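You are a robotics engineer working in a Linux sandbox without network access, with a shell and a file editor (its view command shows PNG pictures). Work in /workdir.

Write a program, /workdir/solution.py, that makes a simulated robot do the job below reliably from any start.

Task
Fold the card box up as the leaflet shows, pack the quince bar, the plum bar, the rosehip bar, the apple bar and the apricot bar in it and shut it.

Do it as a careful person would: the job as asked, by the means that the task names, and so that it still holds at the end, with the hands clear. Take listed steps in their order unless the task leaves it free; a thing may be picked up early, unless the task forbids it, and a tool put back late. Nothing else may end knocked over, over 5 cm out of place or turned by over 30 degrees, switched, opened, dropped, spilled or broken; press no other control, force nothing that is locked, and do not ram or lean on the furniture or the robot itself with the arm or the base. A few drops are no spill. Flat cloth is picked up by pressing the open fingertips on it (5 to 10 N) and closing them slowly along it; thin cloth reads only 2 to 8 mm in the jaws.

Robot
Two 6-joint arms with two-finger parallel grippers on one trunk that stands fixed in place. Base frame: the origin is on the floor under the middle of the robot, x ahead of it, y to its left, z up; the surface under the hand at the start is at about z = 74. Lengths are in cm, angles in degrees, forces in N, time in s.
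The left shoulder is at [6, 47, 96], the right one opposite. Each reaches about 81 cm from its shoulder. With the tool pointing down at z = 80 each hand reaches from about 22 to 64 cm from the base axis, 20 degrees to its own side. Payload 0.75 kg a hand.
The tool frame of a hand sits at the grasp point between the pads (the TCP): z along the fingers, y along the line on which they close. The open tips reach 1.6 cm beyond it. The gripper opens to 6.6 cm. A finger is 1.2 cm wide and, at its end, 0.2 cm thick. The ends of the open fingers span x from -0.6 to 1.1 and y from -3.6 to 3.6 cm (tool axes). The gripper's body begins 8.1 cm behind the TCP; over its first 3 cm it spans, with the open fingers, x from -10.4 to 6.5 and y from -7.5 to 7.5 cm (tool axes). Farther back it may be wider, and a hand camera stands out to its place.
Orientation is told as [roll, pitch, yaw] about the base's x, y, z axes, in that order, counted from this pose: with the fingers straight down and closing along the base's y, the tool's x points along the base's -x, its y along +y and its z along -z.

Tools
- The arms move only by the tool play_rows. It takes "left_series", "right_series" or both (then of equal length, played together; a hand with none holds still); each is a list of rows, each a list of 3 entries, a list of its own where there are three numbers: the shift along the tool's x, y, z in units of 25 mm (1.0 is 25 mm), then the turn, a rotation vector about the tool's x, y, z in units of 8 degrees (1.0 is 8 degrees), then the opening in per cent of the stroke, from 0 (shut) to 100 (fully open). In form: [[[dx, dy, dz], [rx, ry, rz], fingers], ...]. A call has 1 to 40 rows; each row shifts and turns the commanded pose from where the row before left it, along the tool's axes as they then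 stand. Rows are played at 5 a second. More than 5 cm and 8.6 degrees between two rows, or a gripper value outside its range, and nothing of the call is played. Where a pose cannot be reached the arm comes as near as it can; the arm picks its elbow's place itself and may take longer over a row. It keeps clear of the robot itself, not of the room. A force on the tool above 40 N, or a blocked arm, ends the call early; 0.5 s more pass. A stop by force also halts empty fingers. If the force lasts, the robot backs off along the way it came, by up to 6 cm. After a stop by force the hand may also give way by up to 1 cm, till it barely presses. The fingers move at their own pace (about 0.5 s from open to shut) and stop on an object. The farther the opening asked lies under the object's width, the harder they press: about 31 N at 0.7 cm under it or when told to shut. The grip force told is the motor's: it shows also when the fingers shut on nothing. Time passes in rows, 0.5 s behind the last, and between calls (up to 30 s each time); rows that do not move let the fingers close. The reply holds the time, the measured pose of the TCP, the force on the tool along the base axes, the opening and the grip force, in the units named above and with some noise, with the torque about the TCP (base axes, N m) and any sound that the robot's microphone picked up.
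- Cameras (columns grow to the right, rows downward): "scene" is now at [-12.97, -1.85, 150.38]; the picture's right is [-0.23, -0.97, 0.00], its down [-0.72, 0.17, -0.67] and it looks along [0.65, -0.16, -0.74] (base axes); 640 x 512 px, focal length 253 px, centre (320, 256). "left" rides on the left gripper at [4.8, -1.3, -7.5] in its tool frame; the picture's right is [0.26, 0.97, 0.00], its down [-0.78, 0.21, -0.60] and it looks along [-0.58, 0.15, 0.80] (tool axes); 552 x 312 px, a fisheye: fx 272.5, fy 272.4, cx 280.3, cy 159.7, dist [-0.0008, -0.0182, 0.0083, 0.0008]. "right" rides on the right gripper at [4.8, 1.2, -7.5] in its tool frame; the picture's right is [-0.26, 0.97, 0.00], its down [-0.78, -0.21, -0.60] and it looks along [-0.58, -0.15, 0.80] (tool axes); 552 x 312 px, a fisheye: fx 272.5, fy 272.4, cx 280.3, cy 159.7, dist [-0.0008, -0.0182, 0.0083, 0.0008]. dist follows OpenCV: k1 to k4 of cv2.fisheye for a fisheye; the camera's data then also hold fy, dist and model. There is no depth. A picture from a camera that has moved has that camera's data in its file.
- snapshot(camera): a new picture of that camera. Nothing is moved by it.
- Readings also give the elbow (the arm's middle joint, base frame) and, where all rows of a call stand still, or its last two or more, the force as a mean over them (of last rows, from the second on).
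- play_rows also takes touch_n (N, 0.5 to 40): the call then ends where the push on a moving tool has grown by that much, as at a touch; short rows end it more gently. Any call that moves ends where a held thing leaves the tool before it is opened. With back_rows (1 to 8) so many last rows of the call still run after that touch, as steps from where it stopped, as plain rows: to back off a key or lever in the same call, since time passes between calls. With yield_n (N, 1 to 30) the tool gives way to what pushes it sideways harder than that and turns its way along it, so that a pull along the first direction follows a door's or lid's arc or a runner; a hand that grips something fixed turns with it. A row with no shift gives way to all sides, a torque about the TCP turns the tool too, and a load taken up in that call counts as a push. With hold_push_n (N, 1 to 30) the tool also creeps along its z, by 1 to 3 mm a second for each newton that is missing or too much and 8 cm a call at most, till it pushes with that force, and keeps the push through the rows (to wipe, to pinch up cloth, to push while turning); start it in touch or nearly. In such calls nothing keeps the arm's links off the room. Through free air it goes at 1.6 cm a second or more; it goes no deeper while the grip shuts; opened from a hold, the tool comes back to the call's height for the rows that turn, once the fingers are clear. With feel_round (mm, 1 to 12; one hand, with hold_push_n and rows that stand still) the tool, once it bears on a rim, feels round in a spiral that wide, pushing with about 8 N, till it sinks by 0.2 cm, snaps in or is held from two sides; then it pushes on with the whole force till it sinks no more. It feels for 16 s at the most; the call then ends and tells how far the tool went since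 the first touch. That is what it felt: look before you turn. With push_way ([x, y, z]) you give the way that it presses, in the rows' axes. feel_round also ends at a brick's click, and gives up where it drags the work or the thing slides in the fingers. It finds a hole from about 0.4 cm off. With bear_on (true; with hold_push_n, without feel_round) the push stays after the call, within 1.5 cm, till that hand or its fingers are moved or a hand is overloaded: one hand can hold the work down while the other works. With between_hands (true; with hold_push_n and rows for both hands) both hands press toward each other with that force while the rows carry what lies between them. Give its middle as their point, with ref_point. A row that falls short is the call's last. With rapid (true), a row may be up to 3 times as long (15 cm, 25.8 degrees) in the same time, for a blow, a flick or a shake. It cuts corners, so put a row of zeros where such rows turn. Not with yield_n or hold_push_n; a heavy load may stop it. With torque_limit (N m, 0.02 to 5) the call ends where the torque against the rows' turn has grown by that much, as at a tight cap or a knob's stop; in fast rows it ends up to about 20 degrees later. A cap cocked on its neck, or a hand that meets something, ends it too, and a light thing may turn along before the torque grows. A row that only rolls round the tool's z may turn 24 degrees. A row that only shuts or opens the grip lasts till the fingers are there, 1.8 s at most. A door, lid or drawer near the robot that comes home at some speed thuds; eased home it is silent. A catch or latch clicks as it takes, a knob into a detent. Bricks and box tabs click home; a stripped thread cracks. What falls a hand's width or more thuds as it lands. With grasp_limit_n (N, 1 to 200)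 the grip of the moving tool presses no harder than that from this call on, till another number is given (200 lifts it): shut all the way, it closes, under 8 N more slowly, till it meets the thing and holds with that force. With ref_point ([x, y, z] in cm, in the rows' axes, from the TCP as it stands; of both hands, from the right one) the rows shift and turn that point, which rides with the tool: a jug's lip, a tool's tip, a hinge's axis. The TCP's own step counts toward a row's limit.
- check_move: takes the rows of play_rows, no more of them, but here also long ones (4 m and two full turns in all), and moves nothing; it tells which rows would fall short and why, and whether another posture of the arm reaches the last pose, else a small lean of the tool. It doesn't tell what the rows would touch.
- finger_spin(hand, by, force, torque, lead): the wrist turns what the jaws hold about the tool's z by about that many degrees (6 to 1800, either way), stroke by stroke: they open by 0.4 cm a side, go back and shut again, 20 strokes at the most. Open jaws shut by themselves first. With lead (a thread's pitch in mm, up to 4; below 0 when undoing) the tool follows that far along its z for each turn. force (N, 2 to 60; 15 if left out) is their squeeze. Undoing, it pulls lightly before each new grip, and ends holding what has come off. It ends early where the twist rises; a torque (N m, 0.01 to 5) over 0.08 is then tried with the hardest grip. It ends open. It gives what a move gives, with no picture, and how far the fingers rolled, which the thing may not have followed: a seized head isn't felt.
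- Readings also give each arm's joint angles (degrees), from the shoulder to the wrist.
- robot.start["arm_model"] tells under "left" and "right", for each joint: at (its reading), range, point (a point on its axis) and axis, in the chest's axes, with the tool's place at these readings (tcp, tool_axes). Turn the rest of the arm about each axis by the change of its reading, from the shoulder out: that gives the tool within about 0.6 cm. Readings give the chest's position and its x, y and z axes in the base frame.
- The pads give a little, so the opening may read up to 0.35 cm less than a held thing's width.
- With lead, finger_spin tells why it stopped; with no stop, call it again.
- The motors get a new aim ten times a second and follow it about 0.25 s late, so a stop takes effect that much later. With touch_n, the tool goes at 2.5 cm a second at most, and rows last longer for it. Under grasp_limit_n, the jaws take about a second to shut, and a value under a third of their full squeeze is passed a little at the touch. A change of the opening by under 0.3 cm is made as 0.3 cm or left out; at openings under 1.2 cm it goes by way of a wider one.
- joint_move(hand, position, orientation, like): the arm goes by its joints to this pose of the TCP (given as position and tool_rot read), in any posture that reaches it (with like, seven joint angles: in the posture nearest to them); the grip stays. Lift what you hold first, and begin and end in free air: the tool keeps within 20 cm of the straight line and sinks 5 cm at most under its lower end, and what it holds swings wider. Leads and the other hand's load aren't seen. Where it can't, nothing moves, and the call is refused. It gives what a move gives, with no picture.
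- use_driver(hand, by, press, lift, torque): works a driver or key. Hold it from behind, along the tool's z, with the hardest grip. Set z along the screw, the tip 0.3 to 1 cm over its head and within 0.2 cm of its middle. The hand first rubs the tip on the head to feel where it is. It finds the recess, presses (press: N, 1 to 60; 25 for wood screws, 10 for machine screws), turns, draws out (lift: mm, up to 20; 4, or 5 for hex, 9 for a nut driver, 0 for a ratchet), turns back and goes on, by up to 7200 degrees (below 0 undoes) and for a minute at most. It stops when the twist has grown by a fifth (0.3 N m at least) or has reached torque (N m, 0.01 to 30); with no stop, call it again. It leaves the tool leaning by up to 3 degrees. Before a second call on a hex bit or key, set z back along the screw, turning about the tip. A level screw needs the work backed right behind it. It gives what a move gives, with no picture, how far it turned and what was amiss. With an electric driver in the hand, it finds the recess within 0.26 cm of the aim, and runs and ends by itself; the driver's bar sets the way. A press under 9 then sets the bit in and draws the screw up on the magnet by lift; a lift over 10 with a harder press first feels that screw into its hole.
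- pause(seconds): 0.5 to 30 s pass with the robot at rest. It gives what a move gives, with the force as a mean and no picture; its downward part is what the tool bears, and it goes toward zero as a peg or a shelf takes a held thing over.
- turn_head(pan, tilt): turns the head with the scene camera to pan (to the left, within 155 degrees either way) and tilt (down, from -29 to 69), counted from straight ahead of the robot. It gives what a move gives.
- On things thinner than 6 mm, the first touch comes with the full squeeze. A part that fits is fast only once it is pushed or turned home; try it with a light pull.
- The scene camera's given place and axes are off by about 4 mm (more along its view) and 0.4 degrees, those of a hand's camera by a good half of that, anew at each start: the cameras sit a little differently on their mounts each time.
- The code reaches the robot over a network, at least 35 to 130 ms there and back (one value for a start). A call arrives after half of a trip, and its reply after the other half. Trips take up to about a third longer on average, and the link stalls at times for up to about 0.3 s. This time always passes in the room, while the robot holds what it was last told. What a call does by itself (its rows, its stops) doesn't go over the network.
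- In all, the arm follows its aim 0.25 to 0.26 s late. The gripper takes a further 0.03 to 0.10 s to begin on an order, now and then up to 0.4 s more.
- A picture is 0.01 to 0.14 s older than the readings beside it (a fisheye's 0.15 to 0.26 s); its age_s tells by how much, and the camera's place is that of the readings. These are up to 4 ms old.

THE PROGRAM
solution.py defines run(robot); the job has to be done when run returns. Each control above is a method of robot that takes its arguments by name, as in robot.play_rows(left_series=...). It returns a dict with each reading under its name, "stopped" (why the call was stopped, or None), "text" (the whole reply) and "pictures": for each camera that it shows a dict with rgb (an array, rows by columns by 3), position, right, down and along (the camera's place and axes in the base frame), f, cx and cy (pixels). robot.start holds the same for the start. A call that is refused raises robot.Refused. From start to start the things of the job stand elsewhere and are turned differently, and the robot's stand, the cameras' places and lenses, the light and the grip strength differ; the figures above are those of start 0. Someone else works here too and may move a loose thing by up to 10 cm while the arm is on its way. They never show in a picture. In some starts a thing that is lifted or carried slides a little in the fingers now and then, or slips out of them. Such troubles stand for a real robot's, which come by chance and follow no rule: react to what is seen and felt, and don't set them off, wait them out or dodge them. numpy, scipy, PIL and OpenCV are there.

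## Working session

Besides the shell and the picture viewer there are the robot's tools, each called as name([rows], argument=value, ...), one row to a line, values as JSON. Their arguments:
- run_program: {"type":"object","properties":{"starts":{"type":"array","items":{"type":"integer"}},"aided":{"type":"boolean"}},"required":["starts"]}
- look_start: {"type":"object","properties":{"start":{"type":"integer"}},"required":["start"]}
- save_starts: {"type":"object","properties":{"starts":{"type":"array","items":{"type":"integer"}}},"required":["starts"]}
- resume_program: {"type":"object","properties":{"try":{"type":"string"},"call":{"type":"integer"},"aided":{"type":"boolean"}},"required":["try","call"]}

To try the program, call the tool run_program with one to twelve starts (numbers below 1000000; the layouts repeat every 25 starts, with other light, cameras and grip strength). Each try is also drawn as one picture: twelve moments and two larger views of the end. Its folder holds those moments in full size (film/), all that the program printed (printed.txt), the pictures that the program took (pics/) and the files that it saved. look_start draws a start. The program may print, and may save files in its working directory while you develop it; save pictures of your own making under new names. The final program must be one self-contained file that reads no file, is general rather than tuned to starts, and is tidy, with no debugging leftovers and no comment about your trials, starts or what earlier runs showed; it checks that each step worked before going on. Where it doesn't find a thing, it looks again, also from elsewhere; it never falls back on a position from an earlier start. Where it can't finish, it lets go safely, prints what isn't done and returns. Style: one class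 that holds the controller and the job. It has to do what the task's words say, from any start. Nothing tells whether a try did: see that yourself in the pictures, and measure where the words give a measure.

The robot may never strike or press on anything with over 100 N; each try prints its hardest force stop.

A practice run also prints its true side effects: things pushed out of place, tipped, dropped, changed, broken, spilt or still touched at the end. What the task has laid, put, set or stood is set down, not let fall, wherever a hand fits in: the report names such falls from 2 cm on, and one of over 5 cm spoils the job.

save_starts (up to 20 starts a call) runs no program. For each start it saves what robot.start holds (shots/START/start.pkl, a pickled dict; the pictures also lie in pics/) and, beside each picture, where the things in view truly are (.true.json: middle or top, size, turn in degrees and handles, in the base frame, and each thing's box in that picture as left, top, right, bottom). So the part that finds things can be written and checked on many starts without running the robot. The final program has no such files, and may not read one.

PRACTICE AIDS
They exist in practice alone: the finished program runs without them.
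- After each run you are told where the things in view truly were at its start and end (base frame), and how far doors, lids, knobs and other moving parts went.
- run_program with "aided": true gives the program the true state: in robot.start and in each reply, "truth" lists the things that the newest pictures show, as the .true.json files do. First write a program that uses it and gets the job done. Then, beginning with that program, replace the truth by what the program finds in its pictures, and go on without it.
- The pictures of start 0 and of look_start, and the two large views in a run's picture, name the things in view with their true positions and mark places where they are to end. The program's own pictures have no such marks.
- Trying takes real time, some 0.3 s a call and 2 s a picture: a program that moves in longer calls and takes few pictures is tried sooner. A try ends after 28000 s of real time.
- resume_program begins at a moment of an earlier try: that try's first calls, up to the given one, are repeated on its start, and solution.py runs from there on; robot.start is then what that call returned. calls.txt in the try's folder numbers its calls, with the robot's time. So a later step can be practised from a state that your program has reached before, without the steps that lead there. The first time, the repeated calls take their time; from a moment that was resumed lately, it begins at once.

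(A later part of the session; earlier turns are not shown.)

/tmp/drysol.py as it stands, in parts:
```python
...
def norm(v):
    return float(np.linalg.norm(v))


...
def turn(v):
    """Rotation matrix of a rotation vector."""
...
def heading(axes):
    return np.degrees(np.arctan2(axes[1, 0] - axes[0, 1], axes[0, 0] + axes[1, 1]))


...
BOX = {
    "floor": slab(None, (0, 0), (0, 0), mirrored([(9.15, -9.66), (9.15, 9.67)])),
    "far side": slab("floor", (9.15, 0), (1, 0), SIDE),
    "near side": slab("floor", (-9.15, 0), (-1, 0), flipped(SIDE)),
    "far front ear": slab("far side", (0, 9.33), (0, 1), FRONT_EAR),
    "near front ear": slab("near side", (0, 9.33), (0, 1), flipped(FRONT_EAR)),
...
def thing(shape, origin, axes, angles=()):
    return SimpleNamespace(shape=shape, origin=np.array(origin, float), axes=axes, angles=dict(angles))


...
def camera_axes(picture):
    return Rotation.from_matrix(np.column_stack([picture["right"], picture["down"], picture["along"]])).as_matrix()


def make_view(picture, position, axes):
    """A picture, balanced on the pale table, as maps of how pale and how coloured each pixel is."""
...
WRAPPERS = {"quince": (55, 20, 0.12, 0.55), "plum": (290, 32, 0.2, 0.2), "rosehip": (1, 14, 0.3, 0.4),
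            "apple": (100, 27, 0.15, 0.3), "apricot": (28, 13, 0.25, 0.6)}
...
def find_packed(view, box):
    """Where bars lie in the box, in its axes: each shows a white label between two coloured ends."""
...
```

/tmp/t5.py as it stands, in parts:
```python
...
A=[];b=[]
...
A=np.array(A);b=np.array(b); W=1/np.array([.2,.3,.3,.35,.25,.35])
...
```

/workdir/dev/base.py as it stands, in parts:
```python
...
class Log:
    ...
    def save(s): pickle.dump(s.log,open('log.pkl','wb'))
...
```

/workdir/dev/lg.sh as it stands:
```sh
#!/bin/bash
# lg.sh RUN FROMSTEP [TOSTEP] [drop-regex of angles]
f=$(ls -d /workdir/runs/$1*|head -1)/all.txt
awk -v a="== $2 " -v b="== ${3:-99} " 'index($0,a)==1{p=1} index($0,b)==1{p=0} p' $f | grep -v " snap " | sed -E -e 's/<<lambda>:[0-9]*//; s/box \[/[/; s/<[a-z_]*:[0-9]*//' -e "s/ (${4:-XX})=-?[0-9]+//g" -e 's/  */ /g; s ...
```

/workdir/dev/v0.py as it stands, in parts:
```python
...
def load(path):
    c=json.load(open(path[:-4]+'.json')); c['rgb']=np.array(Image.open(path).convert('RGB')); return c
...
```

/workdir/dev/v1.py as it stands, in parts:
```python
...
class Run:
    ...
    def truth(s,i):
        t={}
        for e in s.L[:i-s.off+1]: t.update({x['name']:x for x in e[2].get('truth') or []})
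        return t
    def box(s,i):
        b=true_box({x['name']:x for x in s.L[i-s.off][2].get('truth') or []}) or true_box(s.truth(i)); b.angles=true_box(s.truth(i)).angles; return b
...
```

```bash
cd /workdir && cat > dev/p1.py <<'E'
exec(open('/workdir/dev/v1.py').read())
import sys
for d in sorted(glob.glob('/workdir/runs/0[6-9]*')):
    name=d.split('/')[-1]
    try: r=Run(name)
    except Exception as e: continue
    if 14 not in r.states: continue
    n0=r.states[14][0]; n1=r.states[15][0] if 15 in r.states else len(r.L)+r.off-1
    if not r.L[-1][2].get('truth'): continue
    last=None; out=[]; b0=None
    for i in range(n0,n1+1):
        e=r.L[i-r.off]
        if e[0]=='snapshot' and e[1]['camera']=='scene':
            b=r.box(i); t=r.truth(i); st={}
            for k in WRAPPERS:
                x=t[k+' bar']; l=b.axes.T@(np.array(x['centre'])-b.origin)
                if max(abs(l[:2]))<9: st[k]=np.r_[l,(x['yaw']-heading(b.axes)+90)%180-90]
            if last is not None:
                for k in st:
                    if k not in last: out.append('[%.1f,%.1f%s y%.0f]'%(st[k][0],st[k][1],' z%.1f'%st[k][2] if st[k][2]>1.4 else '',st[k][3]))
                    elif norm(st[k][:2]-last[k][:2])>.15: out.append('moved%s'%np.round(st[k][:2]-last[k][:2],1))
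                if norm(b.origin-b0.origin)>.15: out.append('BOX%s'%np.round((b.origin-b0.origin)[:2],1))
            last=st;b0=b
    print(name,*out)
E
python3 dev/p1.py
```

```text
063_start13 [-0.1,-0.2 y-1] [-4.7,-4.7 y-1] BOX[-0.6  0.3] moved[-0.1  0.1] [5.3,1.7 y11] moved[-0.6 -0.6] BOX[-0.8 -6.5] [-4.8,4.1 y-2] moved[ 0.3 -0. ] BOX[-0.4  0.3] [5.1,2.5 z3.0 y0] moved[ 0.2 -0.4]
064_start13 [0.1,-0.2 y-1] [-4.6,-5.8 y-0] BOX[-0.4  0.1] [4.4,-5.8 y1] BOX[ 0.3 -0.1]
065_start0 [0.0,-0.3 y-1] [-4.7,-5.7 y-1] BOX[-0.4  0. ] [4.4,-6.4 y0] BOX[ 0.3 -0.1] [-4.7,3.9 y-1] BOX[-0.2  0.1] [4.3,3.6 y0] BOX[0.2 0.1]
065_start6 [-0.5,-0.8 y-0] [4.1,-5.3 y1] BOX[ 0.1 -0.1] [4.4,4.0 y0] [-4.7,-5.2 y0] BOX[-0.4  0.1] moved[-0.2 -0. ] [-5.0,4.1 y-1] BOX[-0.3  0.2]
066_start1 [-0.1,-0.5 y0] [-4.7,-5.5 y-1] BOX[-0.2  0.1] [4.5,-5.2 y0] BOX[ 0.3 -0.1] [-4.7,4.2 y0] [4.6,4.2 y1] BOX[0.2 0. ]
066_start10 [-0.2,-1.0 y-0] [-4.8,-5.5 y-1] BOX[-0.3  0. ] [4.3,-5.6 y-0] [-4.9,3.0 y-1] BOX[-0.1  0.1] [4.7,3.7 y0] BOX[0.2 0. ]
066_start15 [-0.1,-1.3 y-0] [-4.7,-5.6 y-0] BOX[-0.2  0. ] [4.6,-5.2 y-1] [-4.8,4.1 y-0] BOX[-0.1  0.1] [4.5,3.4 y-0]
066_start2 [-0.2,-0.8 y-0] [-4.7,-5.5 y1] BOX[-0.3  0. ] [4.5,-5.6 y0] BOX[0.3 0. ] [-4.8,4.0 y-1] BOX[-0.2  0.1] [4.7,3.6 y-0]
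066_start22 [-0.0,-0.9 y-0] [-4.7,-5.2 y-1] BOX[-0.5  0.1] [4.5,-5.0 y0] [-4.8,4.0 y-0] BOX[-0.2  0.1] [4.6,3.9 y1]
066_start23 [-0.0,-0.6 y-1] [-4.6,-5.4 y-1] BOX[-0.4  0.1] [4.6,-5.4 y-1] BOX[ 0.4 -0.1] [-4.9,4.1 y-1] [4.4,3.7 y0] BOX[0.2 0. ]
066_start4 [-0.0,-0.8 y-0] [-4.7,-5.9 y-0] BOX[-0.5  0.1] [4.5,-6.4 y4] BOX[ 0.1 -0.2] [-4.9,3.0 y-2] BOX[-0.2  0.2] [4.5,3.5 y0]
066_start9 [0.1,-0.5 y-0] [-4.7,-4.8 y-0] BOX[-0.4  0.1] [4.6,-4.9 y0] BOX[ 0.3 -0. ] [-4.8,3.9 y1] [4.5,2.6 y2] BOX[0.2 0. ]
070_start0 [0.2,-0.2 y-0] [-4.6,-5.0 y-0] BOX[-0.3  0. ] [4.6,-5.0 y0] BOX[ 0.5 -0. ] [-4.5,4.5 y-1] [4.5,4.1 y0] BOX[0.4 0. ]
070_start11 [0.0,-0.2 y-0] [-4.6,-4.9 y-0] BOX[-0.4  0. ] [4.7,-4.8 y-0] BOX[ 0.3 -0. ] [-4.8,4.0 y-0] [4.6,4.1 y-0]
070_start3 [-0.0,-0.7 y0] [-4.7,-4.8 y0] BOX[-0.1  0. ] [4.6,-5.0 y0] BOX[ 0.3 -0.1] [-4.5,4.1 y-0] [4.6,4.2 y0]
070_start4 [0.0,-0.2 y-0] [-4.6,-5.1 y0] BOX[-0.4  0. ] [4.5,-4.9 y-0] BOX[ 0.2 -0. ] [-4.8,4.3 y1] BOX[-0.2  0.2] [4.3,4.4 y1] BOX[0.2 0. ]
070_start5 [0.0,-0.2 y-0] [-4.6,-5.3 y0] BOX[-0.2  0.1] [4.4,-5.2 y-1] BOX[ 0.3 -0.1] [-4.7,4.4 y-0] BOX[-0.1  0.1] [4.7,4.2 y0]
070_start6 [0.1,-0.4 y-0] [-4.8,-5.0 y-1] BOX[-0.3  0.1] [4.6,-4.8 y-1] BOX[ 0.2 -0. ] [-4.8,4.0 y-0] BOX[-0.2  0.2] [4.6,4.1 y-1]
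070_start7 [0.1,0.1 y-0] [-4.7,-4.8 y-0] BOX[-0.4  0.1] [4.5,-4.8 y0] [-4.8,4.5 y-1] [4.7,4.6 y0]
070_start8 [-0.1,-0.1 y0] [-4.6,-4.8 y-0] BOX[-0.6  0.1] [4.4,-4.7 y-0] [-4.8,4.6 y-2] BOX[-0.3  0.2] [4.4,4.4 y1]
071_start12 [-0.1,-0.3 y-0] [-4.6,-4.8 y-0] BOX[-0.4  0. ] [4.3,-4.6 y-0] BOX[ 0.3 -0.1] [-4.9,4.5 y-1] BOX[-0.2  0.1] [4.4,4.1 y0]
071_start13 [-0.2,-0.1 y0] [-4.6,-4.8 y-1] BOX[-0.5  0.1] [4.6,-4.7 y1] [-4.8,4.4 y-1] BOX[-0.3  0.2] [4.5,4.4 y0]
071_start14 [-0.1,-0.4 y-0] [-4.7,-5.4 y-0] BOX[-0.2  0. ] [4.6,-5.3 y1] BOX[ 0.4 -0.2] [-4.8,4.3 y-1] BOX[-0.1  0.2] [4.7,3.8 y1] BOX[0.2 0.1]
071_start16 [0.0,-0.4 y-1] [-4.6,-4.8 y2] BOX[-0.3  0.1] [4.5,-4.8 y0] BOX[ 0.2 -0.1] [-4.7,4.7 y-1] BOX[-0.2  0.2] [4.7,4.3 y-0] BOX[0.2 0. ]
071_start17 [-0.1,-0.5 y-0] [-4.6,-5.1 y-0] BOX[-0.2  0. ] [4.7,-5.4 y0] BOX[ 0.3 -0.1] [-4.5,4.2 y-1] [4.8,3.5 y1] BOX[0.2 0.1]
071_start18 [-0.1,-0.5 y-1] [-4.5,-4.8 y0] moved[0.2 0. ] BOX[-0.5  0.1] [4.5,-4.8 y-0] BOX[ 0.3 -0.1] [-4.8,4.3 y0] BOX[-0.2  0.1] [4.5,4.6 y1] BOX[0.1 0.1]
071_start19 [-0.2,-0.8 y-0] [-4.7,-5.2 y-0] BOX[-0.1  0.1] [4.6,-5.4 y1] BOX[ 0.3 -0. ] [-4.5,4.0 y-0] [4.6,4.3 y0]
071_start20 [-0.1,-0.1 y-0] [-4.8,-4.7 y-0] BOX[-0.5  0.1] [4.4,-4.9 y1] [-4.9,4.6 y0] BOX[-0.2  0.1] [4.5,3.9 y0]
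074_start12 [0.0,-0.4 y-0] [-4.7,-4.9 y-1] BOX[-0.4  0.1] [4.7,-4.7 y0] BOX[0.2 0. ] [-4.7,4.2 y-0] [4.5,3.9 y1]
075_start14 [-0.1,-0.4 y0] [-4.7,-5.2 y0] [4.6,-5.3 y2] BOX[0.4 0. ] [-4.9,4.1 y-1] [4.6,3.9 y1] BOX[ 0.2 -0. ]
077_start14 [0.1,-0.3 y1] [-4.6,-5.1 y0] BOX[-0.2  0. ] [4.6,-5.1 y1] BOX[ 0.4 -0.1] [-4.6,4.2 y-1] [4.7,4.0 y2] BOX[0.3 0.1]
078_start1 [0.1,0.0 y0] [-4.7,-4.8 y-0] BOX[-0.4  0.1] [4.6,-4.8 y0] BOX[ 0.4 -0.1] [-4.9,4.3 y-0] [4.6,3.9 y0] BOX[0.2 0.1]
078_start12 [-0.1,-0.4 y-0] [-4.7,-5.3 y-0] BOX[-0.3  0.1] [4.3,-5.0 y-0] BOX[ 0.4 -0.1] [-4.8,4.0 y0] [4.5,4.5 y1] BOX[0.1 0.1]
078_start13 [-0.0,-0.3 y-1] [-4.7,-4.8 y-1] BOX[-0.3  0.1] [4.6,-4.8 y0] [-4.6,4.3 y-0] [4.6,4.1 y1]
078_start2 [-0.1,-0.7 y0] [-4.9,-5.0 y-0] BOX[-0.3  0.1] [4.6,-5.3 y-1] BOX[0.2 0. ] [-4.9,4.0 y-0] BOX[-0.1  0.1] [4.5,4.1 y-0]
078_start21 [0.2,-0.9 y-0] [-4.6,-4.9 y-1] BOX[-0.4  0.1] [4.3,-4.4 y-0] moved[-0.4  0.1] BOX[0.5 0. ] [-4.4,4.2 y-1] [4.6,4.2 y1] BOX[0.3 0.1]
078_start24 [-0.1,-0.2 y-0] [-4.6,-4.9 y0] moved[0.2 0. ] BOX[-0.6  0. ] [4.5,-4.9 y1] [-4.7,4.6 y-0] BOX[-0.2  0.1] [4.7,4.0 y0]
083_start314 [-0.1,-0.5 y-0] [-4.7,-5.1 y-1] BOX[-0.4  0. ] [4.6,-4.9 y-1] BOX[0.2 0. ] [-4.9,4.2 y-0] BOX[-0.1  0.1] [4.4,4.3 y0]
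083_start318 [-0.1,-0.3 y-0] [-4.7,-4.7 y0] BOX[-0.4  0. ] [4.4,-4.4 y0] BOX[ 0.2 -0. ] [-4.8,4.4 y-1] BOX[-0.2  0.2] [4.5,4.5 y1]
```

```bash
cd /workdir && dev/lg.sh 083_start314 14 15 'R|L|RF|LF|RB|LB|F|T|I|B|Lid|RW|LW|Fl' | head -70; cat src/d_bars.py | wc -l; cat dev/v0.py
```

```text
== 14 pack the bars
 seen off [0.1 -0.22 -0.13]
401 pick:870 l e[-0.1 -0. -0.1] F[-6 11 1] w6.6/0 [33.6 -1.4 0. ] [0 0 -6]
402 pick:871 [33.6 -1.4 0. ] [0 0 -6]
404 pick:879 l e[-0.1 0. -0. ] F[-6 9 4] w6.6/0 [33.6 -1.4 0. ] [0 0 -6]
405 pick:881 l e[0.1 -0.1 -0.2] F[-5 8 2] w4.3/5 [33.6 -1.4 0. ] [0 0 -6]
406 set_down:890 l e[0. -0.1 -0.1] F[-1 1 -6] w4.3/4 [33.6 -1.4 0. ] [0 0 -6]
407 set_down:891 l e[0. -0. -0.1] F[8 -8 -6] w4.3/5 [33.6 -1.4 0. ] [0 0 -6]
408 set_down:893 l e[-0.3 0.1 -0.2] F[-8 11 8] w4.3/5 [33.6 -1.4 0. ] [0 0 -6]
409 set_down:895 l e[-0.2 0.1 -0.4] F[-7 11 3] w5.0/0 [33.6 -1.4 0. ] [0 0 -6]
410 set_down:896 l e[-0.2 -0.1 -0.3] F[-1 2 -6] w5.0/0 [33.6 -1.4 0. ] [0 0 -6]
411 rest:696 l e[0. 0.2 -0. ] F[7 -2 2] w6.5/0 [33.6 -1.4 0. ] [0 0 -6]
 seen off [0.1 -0.22 -0.13]
414 pick:870 l e[-0. -0. 0.1] F[-11 13 1] w6.5/0 [33.6 -1.4 0. ] [0 0 -6]
415 pick:871 [33.6 -1.4 0. ] [0 0 -6]
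417 pick:879 l e[0.1 0.1 0.1] F[-10 10 3] w6.5/0 [33.6 -1.4 0. ] [0 0 -6]
418 pick:881 l e[0.3 -0. -0. ] F[-4 6 1] w4.2/5 [33.6 -1.4 0. ] [0 0 -6]
419 set_down:890 l e[0.2 0. -0.1] F[0 0 -6] w4.2/5 [33.6 -1.4 0. ] [0 0 -6]
420 set_down:891 l e[0.1 -0. -0.1] F[8 -7 -5] w4.2/5 [33.6 -1.4 0. ] [0 0 -6]
421 set_down:893 l e[-0.2 0.1 -0.1] F[-6 14 7] w4.2/5 [33.6 -1.4 0. ] [0 0 -6]
422 set_down:895 l e[-0.2 0.1 -0.3] F[-6 10 4] w4.9/0 [33.3 -1.5 0. ] [0 0 -6]
423 set_down:896 l e[-0. 0. -0.3] F[-1 1 -6] w4.9/0 [33.2 -1.4 0. ] [0 0 -6]
424 rest:696 l e[0.1 0. -0.1] F[-2 0 -6] w6.6/0 [33.2 -1.4 0. ] [0 0 -6]
 seen off [0.1 -0.22 0.03]
427 pick:870 l e[-0. -0.1 -0.1] F[-11 4 3] w6.6/0 [33.2 -1.4 0. ] [0 0 -6]
428 pick:871 [33.2 -1.4 0. ] [0 0 -6]
430 pick:879 l e[0.1 -0.2 0.1] F[-7 3 3] w6.6/0 [33.2 -1.4 0. ] [0 0 -6]
431 pick:881 l e[0.2 -0.3 0.1] F[-4 3 4] w4.1/5 [33.2 -1.4 0. ] [0 0 -6]
432 set_down:890 l e[0.1 -0.2 -0. ] F[1 -1 -5] w4.1/5 [33.2 -1.4 0. ] [0 0 -6]
433 set_down:891 l e[-0. -0.2 -0.2] F[9 -8 -6] w4.1/6 [33.2 -1.4 0. ] [0 0 -6]
434 set_down:893 l e[-0.1 -0.1 0. ] F[-7 10 8] w4.1/5 [33.2 -1.4 0. ] [0 0 -6]
435 set_down:895 l e[-0.3 -0. -0.3] F[-7 11 4] w4.9/0 [33.4 -1.4 0. ] [0 0 -6]
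436 set_down:896 l e[-0.1 -0.1 -0.3] F[-1 1 -6] w4.8/0 [33.4 -1.4 0. ] [0 0 -6]
437 rest:696 l e[0.1 0. -0.1] F[7 -3 2] w6.5/0 [33.4 -1.4 0. ] [0 0 -6]
 seen off [0.11 -0.2 0.07]
440 pick:870 l e[0.2 -0.1 -0.1] F[-5 8 2] w6.5/0 [33.4 -1.4 0. ] [0 0 -6]
441 pick:871 [33.4 -1.4 0. ] [0 0 -6]
443 pick:879 l e[0.2 -0. 0.1] F[-4 5 4] w6.5/0 [33.4 -1.4 0. ] [0 0 -6]
444 pick:881 l e[0.2 -0.1 -0. ] F[-4 4 2] w4.2/8 [33.4 -1.4 0. ] [0 0 -6]
445 set_down:890 l e[0.1 -0.1 0.2] F[-2 1 -6] w4.2/6 [33.4 -1.4 0. ] [0 0 -6]
446 set_down:891 l e[0.1 -0. -0.1] F[7 -7 -6] w4.2/6 [33.4 -1.4 0. ] [0 0 -6]
447 set_down:893 l e[-0.2 0.1 -0.1] F[-5 7 7] w4.2/6 [33.4 -1.4 0. ] [0 0 -6]
448 set_down:895 l e[-0.1 0.1 -0.3] F[-5 6 5] w4.9/0 [33.2 -1.3 0. ] [0 0 -6]
449 set_down:896 l e[-0. -0.1 -0.1] F[0 1 -6] w4.9/0 [33.2 -1.3 0. ] [0 0 -6]
450 rest:696 l e[0.2 0.1 0. ] F[-1 1 -5] w6.6/0 [33.2 -1.3 0. ] [0 0 -6]
 seen off [0.07 -0.19 0.1 ]
453 pick:870 l e[0.1 -0.1 -0. ] F[-7 9 1] w6.6/0 [33.2 -1.3 0. ] [0 0 -6]
454 pick:871 [33.2 -1.3 0. ] [0 0 -6]
456 pick:879 l e[0. 0.1 -0.1] F[-8 7 4] w6.6/0 [33.2 -1.3 0. ] [0 0 -6]
457 pick:881 l e[0.1 0. -0.2] F[-6 4 2] w4.1/5 [33.2 -1.3 0. ] [0 0 -6]
458 set_down:890 l e[0. 0.1 -0. ] F[-2 0 -6] w4.1/4 [33.2 -1.3 0. ] [0 0 -6]
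459 set_down:891 l e[0.1 0. -0.2] F[11 -7 -6] w4.1/5 [33.2 -1.3 0. ] [0 0 -6]
460 set_down:893 l e[-0.1 0. -0.2] F[-4 4 5] w4.1/5 [33.2 -1.3 0. ] [0 0 -6]
461 set_down:895 l e[-0.2 -0.1 -0.2] F[-4 5 3] w4.8/0 [33.3 -1.2 0. ] [0 0 -6]
462 set_down:896 l e[-0. -0.1 -0.2] F[-2 1 -7] w4.8/0 [33.3 -1.2 0. ] [0 0 -6]
463 rest:696 l e[0.1 0. -0.1] F[8 -3 2] w6.6/0 [33.3 -1.2 0. ] [0 0 -6]
 seen off [0.08 -0.22 -0.11]
120
import sys,glob,json,pickle,time
from PIL import Image
exec(open('/workdir/src/a_maths.py').read()+open('/workdir/src/b_things.py').read())
np.set_printoptions(precision=2,suppress=True,linewidth=200)
def load(path):
    c=json.load(open(path[:-4]+'.json')); c['rgb']=np.array(Image.open(path).convert('RGB')); return c
def vw(c,e=np.zeros(6)): return make_view(c,np.array(c['position'])+e[:3],turn(e[3:])@np.array([c['right'],c['down'],c['along']]).T)
NAME={'right side':'near side','left side':'far side','right front ear':'near front ear','left front ear':'far front ear','right back ear':'near back ear','left back ear':'far back ear','front wall':'front wall','wall top':'wall top','inner wall':'inner wall','back wall':'back wall','lid':'lid','right lid wing':'near wing','left lid wing':'far wing','lid flap':'flap'}
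def true_box(t):
    A={v:t['card box '+k]['now'] for k,v in NAME.items() if 'card box '+k in t}
    K={'card box left side':((9.15,0,.15),-Y),'card box right side':((-9.15,0,.15),Y),'card box front wall':((0,9.67,.15),X),'card box back wall':((0,-9.66,.15),-X)}
    a=[];b=[];da=[];db=[]
    if 'card box' in t: a.append((0,0,.15)); b.append(t['card box']['centre'])
    for k,(p,ax) in K.items():
        if k in t: a.append(p); b.append(t[k]['pivot']); da.append(ax*10); db.append(np.array(t[k]['axis'])*10)
    if len(a)<3: return None
    a=np.array(a);b=np.array(b); B=Rotation.align_vectors(np.vstack([b-b.mean(0),db]),np.vstack([a-a.mean(0),da]))[0].as_matrix(); O=b.mean(0)-B@a.mean(0); O[2]=max(O[2]+.02,74)
    return thing(BOX,O,B,A)
def diff(a,b): return np.r_[b.axes.T@(a.origin-b.origin),turn_of(b.axes.T@a.axes)]
def draw(c,view,its,k=3,crop=None):
    im=cv2.resize(c['rgb'],None,fx=k,fy=k,interpolation=cv2.INTER_CUBIC); P=[]
    for it in its:
        n,l,p,o=silhouette(it,view.position); px,nr,g=find_edges(view,p,o,3); P.append(px)
        for a,b in zip(px,g):
            if abs(a).max()<2000: cv2.circle(im,tuple((a*k).astype(int)),1,(0,255,0) if abs(b)<1.2 else (255,0,0) if np.isfinite(b) else (0,0,255),-1)
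    if crop:
        m=(np.vstack(P).mean(0)*k).astype(int); x=int(np.clip(m[0]-crop[0]//2,0,im.shape[1]-crop[0])); y=int(np.clip(m[1]-crop[1]//2,0,im.shape[0]-crop[1])); im=im[y:y+crop[1],x:x+crop[0]]
    return im
def tile(T,n):
    T=T+[T[0]*0]*(-len(T)%n); Image.fromarray(np.vstack([np.hstack(T[i:i+n]) for i in range(0,len(T),n)])).save('/tmp/a.png')
def mkarm(st,name):
    model,chest=st['arm_model'][name],np.array(st['chest position'])
    a=SimpleNamespace(name=name,q0=np.array(model['at'])[JOINTS],points=np.array(model['point'])[JOINTS]+chest,axes=np.array([unit(model['axis'][j]) for j in JOINTS]),limits=np.array(model['range'])[JOINTS],p0=np.array(model['tcp'])+chest,R0=Rotation.from_matrix(np.array(model['tool_axes']).T).as_matrix(),errors=np.zeros(18)); a.shoulder=a.points[1]; return a
def readq(a,r):
    R=Rotation.from_euler('xyz',r[a.name+'_tool_rot'],degrees=True).as_matrix()@TOOL_DOWN; return inverse(a,np.array(r[a.name+'_position']),R,np.array(r[a.name+'_joint angles'])[JOINTS])
def ortho(c): return Rotation.from_matrix(np.array([c['right'],c['down'],c['along']]).T).as_matrix()
def setup(n):
    st=pickle.load(open(f'/workdir/shots/{n}/start.pkl','rb')); A={}
    for h in HANDS:
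        a=A[h]=mkarm(st,h); p,R,_=forward(a,a.q0); c=st['pictures'][h]; a.mount=R.T@(c['position']-p),R.T@ortho(c)
    return st,A
def pics(run):
    "(call index, camera, file)"
    L=pickle.load(open(f'/workdir/runs/{run}/log.pkl','rb')); fs=sorted(f for f in glob.glob(f'/workdir/runs/{run}/pics/*.png') if '/000_' not in f); S=[(i,e[1]['camera']) for i,e in enumerate(L) if e[0]=='snapshot']
    assert len(S)==len(fs),(len(S),len(fs)); return L,[(i,h,f) for (i,h),f in zip(S,fs)]
def reading(L,i):
    while 'left_position' not in L[i][2]: i-=1
    return L[i][2]
```

```bash
cd /workdir && ls runs/082_start318/pics/*.png | xargs -n1 basename | tr '\n' ' ' | cut -c1-1200; echo; sed -n 100,200p runs/082_start318/calls.txt | awk '{printf "%s:%s:%s ", $1,$2,substr($4,1,4)}'; echo; grep -c "did not get hold of the blank" runs/0[5-9]*/printed.txt | grep -v ":0"; ls -d runs/0[5-9]* | wc -l; dev/lg.sh 083_start318 2 3 | head -24
```

```text
000_left.png 000_right.png 000_scene.png 006_scene.png 009_left.png 013_left.png 017_left.png 020_left.png 024_left.png 028_left.png 033_left.png 038_right.png 042_right.png 046_right.png 049_right.png 053_right.png 057_right.png 061_right.png 064_scene.png 065_scene.png 069_left.png 071_scene.png 075_left.png 086_scene.png 089_left.png 100_scene.png 103_left.png 114_scene.png 117_left.png 128_scene.png 129_scene.png 136_scene.png 141_left.png 155_scene.png 158_right.png 160_scene.png 165_left.png 179_scene.png 182_right.png 184_scene.png 190_scene.png 196_scene.png 201_left.png 212_scene.png 214_scene.png 237_scene.png 240_right.png 243_scene.png 245_scene.png 267_scene.png 270_right.png 273_scene.png 286_scene.png 289_right.png 292_scene.png 304_scene.png 307_right.png 310_scene.png 323_scene.png 326_right.png 329_scene.png 341_scene.png 344_right.png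 347_scene.png 375_scene.png 380_scene.png 382_scene.png 401_scene.png 404_right.png 407_scene.png 409_scene.png 427_scene.png 430_right.png 433_scene.png 443_scene.png 446_right.png 449_scene.png 451_scene.png 463_scene.png 466_right.png 469_scene.png 482_scene.png 483_scene.png 484_scene.png 487_left.png 496_scene.png 497_scene.png

100:187.3:play 101:188.7:play 102:189.6:play 103:191.0:play 104:194.7:play 105:194.7:snap 106:195.6:snap 107:198.8:play 108:201.7:play 109:205.3:play 110:206.7:play 111:209.7:play 112:209.8:snap 113:213.0:play 114:215.8:play 115:219.4:play 116:220.6:paus 117:220.7:snap 118:222.0:play 119:224.2:play 120:228.8:play 121:231.8:play 122:234.3:play 123:235.1:play 124:236.5:play 125:239.1:play 126:240.5:play 127:242.3:play 128:246.0:play 129:246.1:snap 130:249.5:play 131:250.7:paus 132:250.8:snap 133:253.6:play 134:254.2:snap 135:257.4:play 136:260.2:play 137:263.8:play 138:265.0:paus 139:265.1:snap 140:266.4:play 141:268.6:play 142:273.3:play 143:276.3:play 144:278.5:play 145:279.3:play 146:280.7:play 147:283.3:play 148:284.3:play 149:286.1:play 150:289.7:play 151:289.8:snap 152:293.2:play 153:294.4:paus 154:294.4:snap 155:297.3:play 156:297.9:snap 157:300.1:play 158:303.0:play 159:305.8:play 160:307.2:play 161:309.0:play 162:309.1:snap 163:312.7:play 164:315.5:play 165:318.3:play 166:319.8:play 167:322.8:play 168:322.9:snap 169:326.2:play 170:328.9:play 171:332.6:play 172:333.8:paus 173:333.9:snap 174:335.2:play 175:337.4:play 176:342.0:play 177:345.0:play 178:347.2:play 179:348.0:play 180:349.4:play 181:352.0:play 182:353.4:play 183:353.5:snap 184:356.4:play 185:356.5:snap 186:360.0:play 187:362.6:play 188:364.0:play 189:365.1:play 190:368.0:play 191:369.6:play 192:373.2:paus 193:374.8:play 194:375.8:play 195:376.6:play 196:377.6:play 197:380.2:play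 198:381.1:play 199:382.9:play 200:383.8:play 
runs/065_start9/printed.txt:1
runs/070_start8/printed.txt:1
runs/082_start318/printed.txt:2
73
== 2 fold the near side
 seen off [0.02 0.01 -0.06]
102 press:714 r e[-0.3 0.1 -0. ] F[-9 -6 2] w0.0/25 [38.7 -26.9 0. ] [0 0 -28] 
103 press:715 r e[-0.3 0.2 0.2] F[-6 -2 20] w0.0/25 [38.8 -26.9 0. ] [0 0 -28] 
104 draw_near:995 r e[-0. 0.2 0.2] F[-3 -10 14] w0.0/25 [36.9 -18.4 0. ] [0 0 -18] 
105 draw_near:996 r e[-0.1 0.1 -0.2] F[-1 -1 -6] w0.0/25 [36.8 -18.3 0.1] [0 0 -18] 
106 rest:696 r e[0.2 0.3 0.1] F[7 3 1] w6.6/0 [36.8 -18.3 0.1] [0 0 -18] 
 seen off [0.07 0.01 -0.15]
108 press:714 r e[-0.2 0.1 -0.1] F[-7 -6 2] w0.0/26 [36.8 -18.3 0.1] [0 0 -18] 
109 press:715 r e[-0.2 0.1 0.1] F[-2 -1 25] w0.0/25 [36.8 -18.3 0. ] [0 0 -18] 
110 take_inner_wall:1006 l e[0. 0.1 -0.1] F[-12 10 3] w6.6/0 [36.8 -18.3 0. ] [0 0 -18] 
111 sighted:1028 [36.8 -18.3 0. ] [0 0 -18] 
113 take_inner_wall:1013 l e[0.2 0.1 0.1] F[-9 8 5] w6.6/0 [36.8 -18.3 0. ] [0 0 -18] 
114 take_inner_wall:1014 l e[-0.1 -0.1 -0. ] F[-7 20 3] w6.6/0 [36.8 -18.3 0. ] [0 0 -18] 
115 take_inner_wall:1015 l e[-1.8 -1.8 -0. ] F[-5 12 5] w6.6/0 [36.8 -18.3 0. ] [0 0 -18] F=9 T=5 I=4
116 take_inner_wall:1017 l e[-1.3 -1.3 0.6] F[-11 15 2] w6.6/0 [36.8 -18.3 0. ] [0 0 -18] F=34 T=4
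117 take_inner_wall:1018 l e[-0.1 0.4 -0.7] F[-5 4 3] w1.6/0 [36.8 -18.3 0. ] [0 0 -18] F=14
118 take_inner_wall:1019 l e[-0.2 0.3 -0.5] F[-9 7 4] w0.5/5 [36.8 -18.3 0. ] [0 0 -18] F=10 T=10 I=12
119 take_inner_wall:1020 r e[0.1 0.3 0.1] F[-2 -1 -6] w0.0/26 [36.8 -18.3 0.1] [0 0 -18] F=10 T=10 I=12
120 rest:696 r e[0. 0.1 0. ] F[-1 1 -5] w6.6/0 [36.8 -18.3 0.1] [0 0 -18] F=10 T=10 I=12
121 place:1051 l e[0.2 -0.3 0.4] F[-2 2 5] w0.5/4 [37.6 -17.3 0. ] [0 0 -12] F=20 T=7 I=7
 seen off [0.05 0.03 -0.45]
123 place:1051 l e[0.1 -0.3 0.4] F[-4 6 6] w0.5/5 [38. -17.2 0.1] [0 0 -8] F=19 T=8 I=8
 seen off [0.02 0.02 -0.33]
```

```bash
cd /workdir && cat > /tmp/m.py <<'E'
from PIL import Image, ImageDraw
d='runs/082_start318/pics/'
W=Image.new('RGB',(3*552,2*312+330))
for i,n in enumerate(['141_left','165_left','201_left']):
    im=Image.open(d+n+'.png'); ImageDraw.Draw(im).text((4,4),n,fill=(255,0,0)); W.paste(im,(i*552,0))
for i,n in enumerate(['158_right','182_right']):
    im=Image.open(d+n+'.png'); ImageDraw.Draw(im).text((4,4),n,fill=(255,0,0)); W.paste(im,(i*552,312))
for i,n in enumerate(['155_scene','179_scene','196_scene']):
    im=Image.open(d+n+'.png').crop((230,240,460,378)).resize((552,330),Image.LANCZOS); ImageDraw.Draw(im).text((4,4),n,fill=(255,0,0)); W.paste(im,(i*552,624))
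W.save('/tmp/m.png')
E
python3 /tmp/m.py; for f in runs/0[6-9]*/all.txt; do echo -n "$(basename $(dirname $f)): "; grep -E "take_inner_wall" $f | sed -n '3,7p' | sed -E 's/.* l e(\[[^]]*\]).* w([0-9.]+)\/.*\] (.*)$/\1 \3/' | tr -s ' ' | awk 'NR==1||NR==2||NR==3{printf "%s | ", $0}'; echo; done | grep -v ": $" | cut -c1-150
```

```text
060_start13: [-0.2 -0.2 0.2]  | 129 sighted:893<take_inner_wall:872 box [ 40. -11.9 0. ] [ 0 0 13]  | 130 sighted:894<take_inner_wall:872 snap left | 
065_start0: 94 press:669<take_inner_wall:966 r e[-0.2 0.1 0.2] F[-8 -7 2] w0.0/24 box [ 39.3 -19.1 0.1] [ 0 0 -5]  | 95 press:670<take_inner_wall:966 
065_start22: 130 press:669<take_inner_wall:966 r e[0. 0.1 0.2] F[-8 -6 2] w0.0/24 box [ 35.7 -21.3 0.1] [0 0 7]  | 131 press:670<take_inner_wall:966 r
065_start6: 106 press:669<take_inner_wall:966 r e[0.1 0.2 0.2] F[-7 -6 2] w0.0/21 box [ 40. -18.5 0.1] [ 0 0 -9]  | 107 press:670<take_inner_wall:966 
065_start9: 179 press:669<take_inner_wall:966 r e[-0.2 -0.1 -0.7] F[-6 -5 2] w2.5/0 box [ 38.1 -19.2 0.1] [ 0 0 -15]  | 180 press:670<take_inner_wall:
066_start1: 152 press:687<take_inner_wall:984 r e[-0.1 0.1 0. ] F[-7 -6 2] w0.0/26 box [ 37.5 -19. 0.1] [ 0 0 -7]  | 153 press:688<take_inner_wall:984
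066_start10: [-0. -0. -0.1]  | 106 sighted:1007<take_inner_wall:986 box [ 32.5 -24.7 0. ] [0 0 0]  | 107 sighted:1008<take_inner_wall:986 snap left | 
066_start15: [-0.2 -0.1 0.1]  | 122 sighted:1007<take_inner_wall:986 box [ 40.7 -23.7 0. ] [0 0 7]  | 123 sighted:1008<take_inner_wall:986 snap left |
066_start2: [-0.1 0.2 -0. ]  | 105 sighted:1007<take_inner_wall:986 box [ 32.4 -22.5 0. ] [ 0 0 -17]  | 106 sighted:1008<take_inner_wall:986 snap left
066_start22: 134 draw_near:974<take_inner_wall:983 r e[0.1 0.3 0.2] F[-12 -9 21] w0.0/0 box [ 39.1 -17.8 0. ] [0 0 6]  | 135 draw_near:975<take_inner_
066_start23: 108 press:687<take_inner_wall:984 r e[ 0.1 0. -0.1] F[-7 -6 2] w0.0/20 box [ 37.1 -18.8 0.1] [ 0 0 -17]  | 109 press:688<take_inner_wall:
066_start4: 125 press:687<take_inner_wall:984 r e[ 0.1 -0.1 0.1] F[-6 -5 2] w0.0/26 box [ 40.5 -19.6 0.1] [0 0 2]  | 126 press:688<take_inner_wall:984
066_start9: 147 press:687<take_inner_wall:984 r e[ 0.1 0.2 -0. ] F[-5 -6 1] w2.3/0 box [ 38.1 -19.5 0.1] [ 0 0 -16]  | 148 press:688<take_inner_wall:9
070_start0: 96 press:710<take_inner_wall:998 r e[-0. -0. -0.1] F[-8 -6 1] w0.0/25 box [ 39.5 -19.1 0. ] [ 0 0 -6]  | 97 press:711<take_inner_wall:998 
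070_start11: [-0. -0.1 0. ]  | 93 sighted:1021<take_inner_wall:1000 box [ 34.2 -18.6 0. ] [ 0 0 -7]  | 94 sighted:1022<take_inner_wall:1000 snap left 
070_start3: 86 draw_near:988<take_inner_wall:997 r e[-0.6 -0.1 -0. ] F[9 5 5] w0.0/20 box [ 38.3 -19.2 0.1] [ 0 0 -9]  | 87 draw_near:989<take_inner_w
070_start4: 120 press:710<take_inner_wall:998 r e[ 0. 0.2 -0.2] F[-6 -5 2] w0.0/23 box [ 41. -20.1 0.1] [ 0 0 -2]  | 121 press:711<take_inner_wall:998
070_start5: [ 0. -0.1 0. ]  | 124 sighted:1021<take_inner_wall:1000 box [ 39.1 -24.3 0. ] [ 0 0 -5]  | 125 sighted:1022<take_inner_wall:1000 snap left
070_start6: 108 press:710<take_inner_wall:998 r e[ 0. 0.1 -0. ] F[-7 -6 1] w0.0/21 box [ 40.3 -18.3 0. ] [ 0 0 -10]  | 109 press:711<take_inner_wall:9
070_start7: [-0.3 0.2 -0. ]  | 105 sighted:1021<take_inner_wall:1000 box [ 48.1 -18.2 0. ] [ 0 0 -3]  | 106 sighted:1022<take_inner_wall:1000 snap lef
070_start8: [-0.1 0.1 -0.1]  | 117 sighted:1021<take_inner_wall:1000 box [ 39.7 -27.7 0. ] [ 0 0 13]  | 118 sighted:1022<take_inner_wall:1000 snap lef
071_start12: [ 0.1 -0.2 0.1]  | 105 sighted:1022<take_inner_wall:1001 box [ 39.7 -26.3 0. ] [ 0 0 -3]  | 106 sighted:1023<take_inner_wall:1001 snap le
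071_start13: [-0. -0. 0.1]  | 107 sighted:1022<take_inner_wall:1001 box [ 39.9 -11.8 0. ] [ 0 0 13]  | 108 sighted:1023<take_inner_wall:1001 snap left
071_start14: 129 press:711<take_inner_wall:999 r e[-0. 0.2 0.1] F[-8 -4 2] w0.0/26 box [ 41.1 -19.6 0.1] [ 0 0 -4]  | 130 press:712<take_inner_wall:99
071_start16: 108 press:711<take_inner_wall:999 r e[-0.1 0.1 0. ] F[-7 -5 2] w0.0/16 box [ 40.5 -20.7 0.1] [ 0 0 -1]  | 109 press:712<take_inner_wall:9
071_start17: 86 draw_near:989<take_inner_wall:998 r e[ 0.2 -0.1 0.1] F[-10 -1 13] w0.0/18 box [ 39.7 -19.4 0. ] [0 0 5]  | 87 draw_near:990<take_inner
071_start18: 110 draw_near:989<take_inner_wall:998 r e[-0.5 0.1 0.1] F[10 5 6] w0.0/25 box [ 38.3 -19.1 0. ] [ 0 0 -11]  | 111 draw_near:990<take_inne
071_start19: 120 press:711<take_inner_wall:999 r e[-0.1 0.1 -0. ] F[-7 -6 2] w0.0/18 box [ 38.7 -19.4 0.1] [0 0 2]  | 121 press:712<take_inner_wall:99
071_start20: 110 draw_near:989<take_inner_wall:998 r e[0.1 0.1 0.2] F[-12 -4 16] w0.0/18 box [ 38.4 -18.9 0. ] [0 0 6]  | 111 draw_near:990<take_inner
078_start1: 108 press:711<take_inner_wall:999 r e[-0. 0. -0.1] F[-7 -7 2] w0.0/26 box [ 37.3 -18.7 0.1] [ 0 0 -7]  | 109 press:712<take_inner_wall:999
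078_start12: [ 0.1 -0.3 0.1]  | 105 sighted:1022<take_inner_wall:1001 box [ 39.7 -26.3 0. ] [ 0 0 -3]  | 106 sighted:1023<take_inner_wall:1001 snap le
078_start13: [ 0.1 -0.1 -0.1]  | 124 sighted:1022<take_inner_wall:1001 box [ 39.9 -11.9 0. ] [ 0 0 13]  | 125 sighted:1023<take_inner_wall:1001 snap l
078_start2: [-0.2 0.2 -0.2]  | 105 sighted:1022<take_inner_wall:1001 box [ 32.4 -22.5 0. ] [ 0 0 -17]  | 106 sighted:1023<take_inner_wall:1001 snap le
078_start21: [-0.2 -0.2 0.1]  | 105 sighted:1022<take_inner_wall:1001 box [ 34.4 -29.2 0. ] [ 0 0 -3]  | 106 sighted:1023<take_inner_wall:1001 snap le
078_start24: 122 press:711<take_inner_wall:999 r e[ 0.1 -0. -0.2] F[-8 -6 1] w0.0/26 box [ 37.9 -20. 0.1] [ 0 0 -5]  | 123 press:712<take_inner_wall:9
083_start314: 120 press:714<take_inner_wall:1005 r e[-0.2 0.1 0.1] F[-6 -5 2] w0.0/26 box [ 40.5 -19.6 0.1] [ 0 0 -4]  | 121 press:715<take_inner_wall
083_start318: 108 press:714<take_inner_wall:1005 r e[-0.2 0.1 -0.1] F[-7 -6 2] w0.0/26 box [ 36.8 -18.3 0.1] [ 0 0 -18]  | 109 press:715<take_inner_wa
```

View /tmp/m.png

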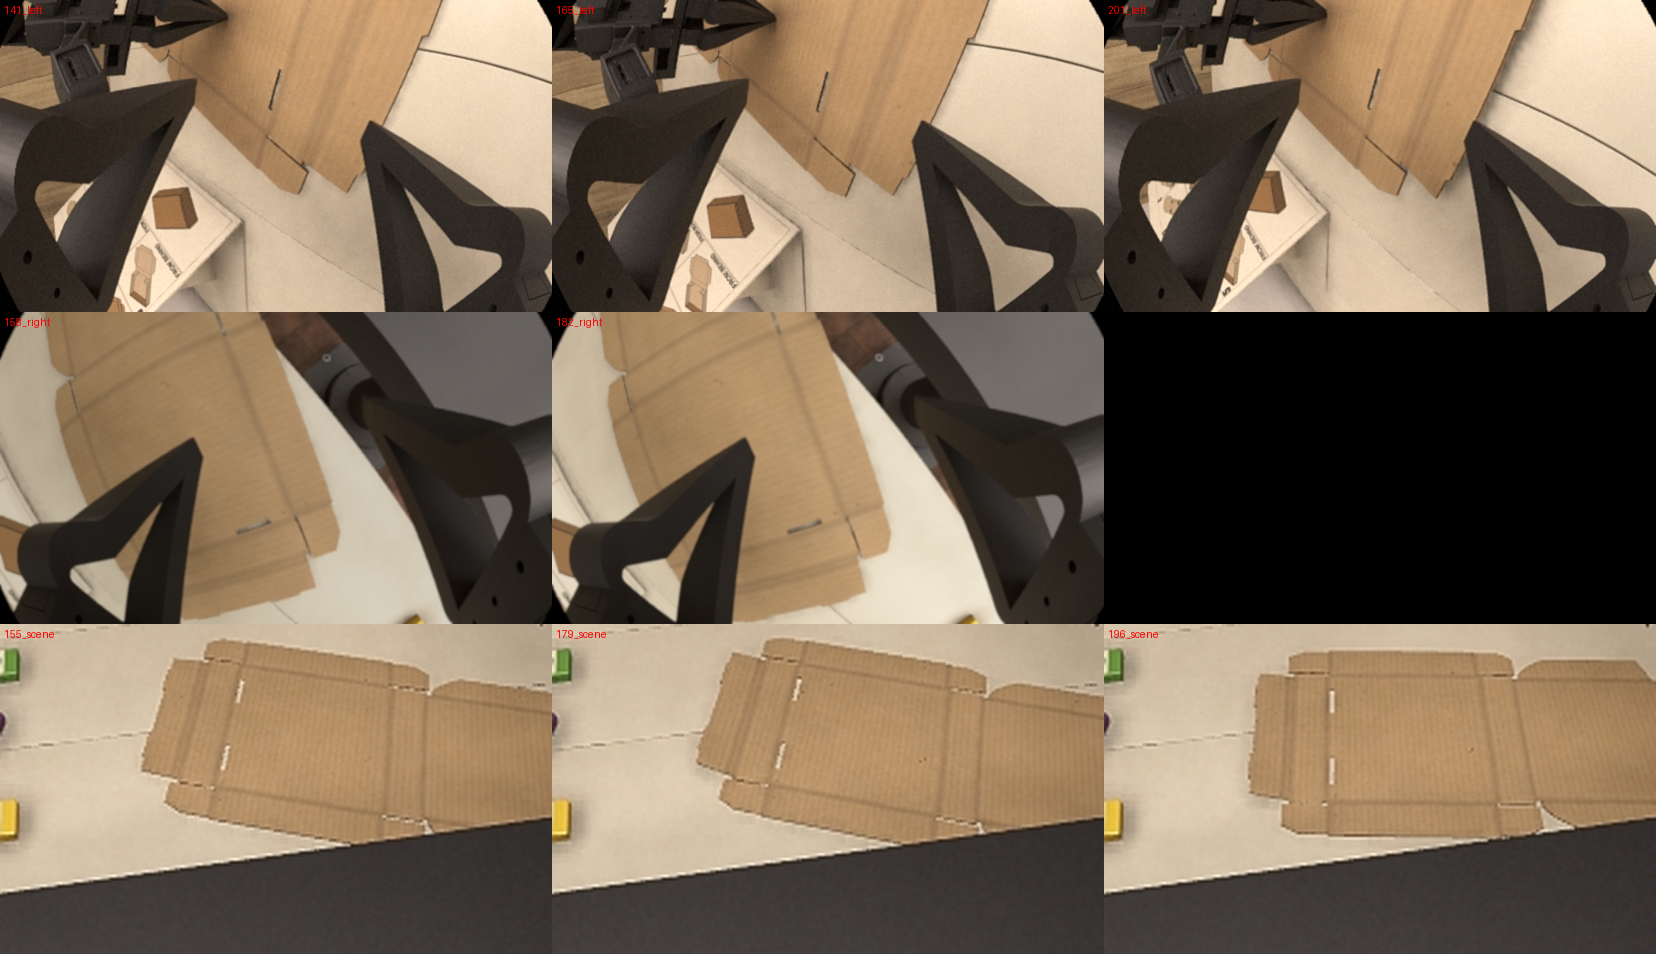

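```bash
cd /workdir && cat > dev/p2.py <<'E'
# cache of scene views with bars in the box
exec(open('/workdir/dev/v1.py').read())
S=[]
for d in sorted(glob.glob('/workdir/runs/0[6-9]*')):
    name=d.split('/')[-1]
    try: r=Run(name)
    except Exception as e: continue
    if 14 not in r.states or not r.L[-1][2].get('truth'): continue
    n0=r.states[14][0]; n1=r.states[15][0] if 15 in r.states else len(r.L)+r.off-1
    seen={n:pickle.loads(b) for n,k,b in r.P['seen']}
    for i in range(n0,n1+1):
        if i in seen and i+1 in r.snaps and r.snaps[i+1][0]=='scene':
            o,ax,ang,se=seen[i]; b=r.box(i+1); t=r.truth(i+1); st=[]
            for k in WRAPPERS:
                x=t[k+' bar']; l=b.axes.T@(np.array(x['centre'])-b.origin)
                if max(abs(l[:2]))<9: st.append((k,np.r_[l,(x['yaw']-heading(b.axes)+90)%180-90]))
            S.append((name,i+1,r.snaps[i+1][1],se,o,ax,ang,st))
pickle.dump(S,open('/tmp/packed.pkl','wb')); print(len(S))
E
python3 dev/p2.py; cat > dev/p3.py <<'E'
exec(open('/workdir/dev/v0.py').read())
from multiprocessing import Pool
S=pickle.load(open('/tmp/packed.pkl','rb'))
def one(s):
    name,i,f,se,o,ax,ang,st=s; c=load(f); v=make_view(c,c['position']+se[:3],turn(se[3:])@camera_axes(c)); t0=time.time()
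    F=find_packed(v,thing(BOX,o,ax,ang)); t=time.time()-t0; F=[np.r_[x.origin[:2],heading(x.axes)] if hasattr(x,'origin') else np.r_[x,0] for x in F]; E=[]
    for k,l in st:
        if F and l[2]<1.5:
            x=min(F,key=lambda x:norm(x[:2]-l[:2])); E.append((name,i,k,np.r_[x[:2]-l[:2],(x[2]-l[3]+90)%180-90]))
    return name,i,len(F),len(st),E,t
R=Pool(4).map(one,S)
print('count wrong',[(r[0],r[1],r[2],r[3]) for r in R if r[2]!=r[3]],'time',max(r[5] for r in R))
E=[e for r in R for e in r[4]]; A=np.array([e[3] for e in E]); print(len(A),'mean',A.mean(0),'sd',A.std(0),'99%',np.percentile(abs(A),99,axis=0),'max',abs(A).max(0))
for e in sorted(E,key=lambda e:-norm(e[3]*(1,1,.06)))[:8]: print(e)
E
python3 dev/p3.py; python3 -c "
from PIL import Image
a=Image.open('runs/082_start314/pics/464_left.png').resize((1104,624),Image.LANCZOS); a.save('/tmp/m.png')"
```

```text
292
count wrong [('063_start13', 412, 4, 5), ('078_start21', 398, 2, 1)] time 0.09940290451049805
640 mean [-0.04  0.13  0.04] sd [0.2  0.29 1.11] 99% [0.67 0.68 4.44] max [ 0.79  1.45 11.34]
('063_start13', 412, 'apple', array([  0.4 ,   1.45, -11.34]))
('066_start4', 511, 'quince', array([-0.74,  0.62,  1.56]))
('066_start4', 538, 'quince', array([-0.74,  0.62,  1.56]))
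('071_start19', 437, 'rosehip', array([-0.19,  0.84,  0.14]))
('070_start4', 437, 'quince', array([ 0.79, -0.35, -0.56]))
('066_start15', 398, 'quince', array([-0.66,  0.48,  0.3 ]))
('066_start15', 404, 'quince', array([-0.66,  0.48,  0.3 ]))
('078_start2', 447, 'quince', array([-0.75,  0.3 ,  0.05]))
```

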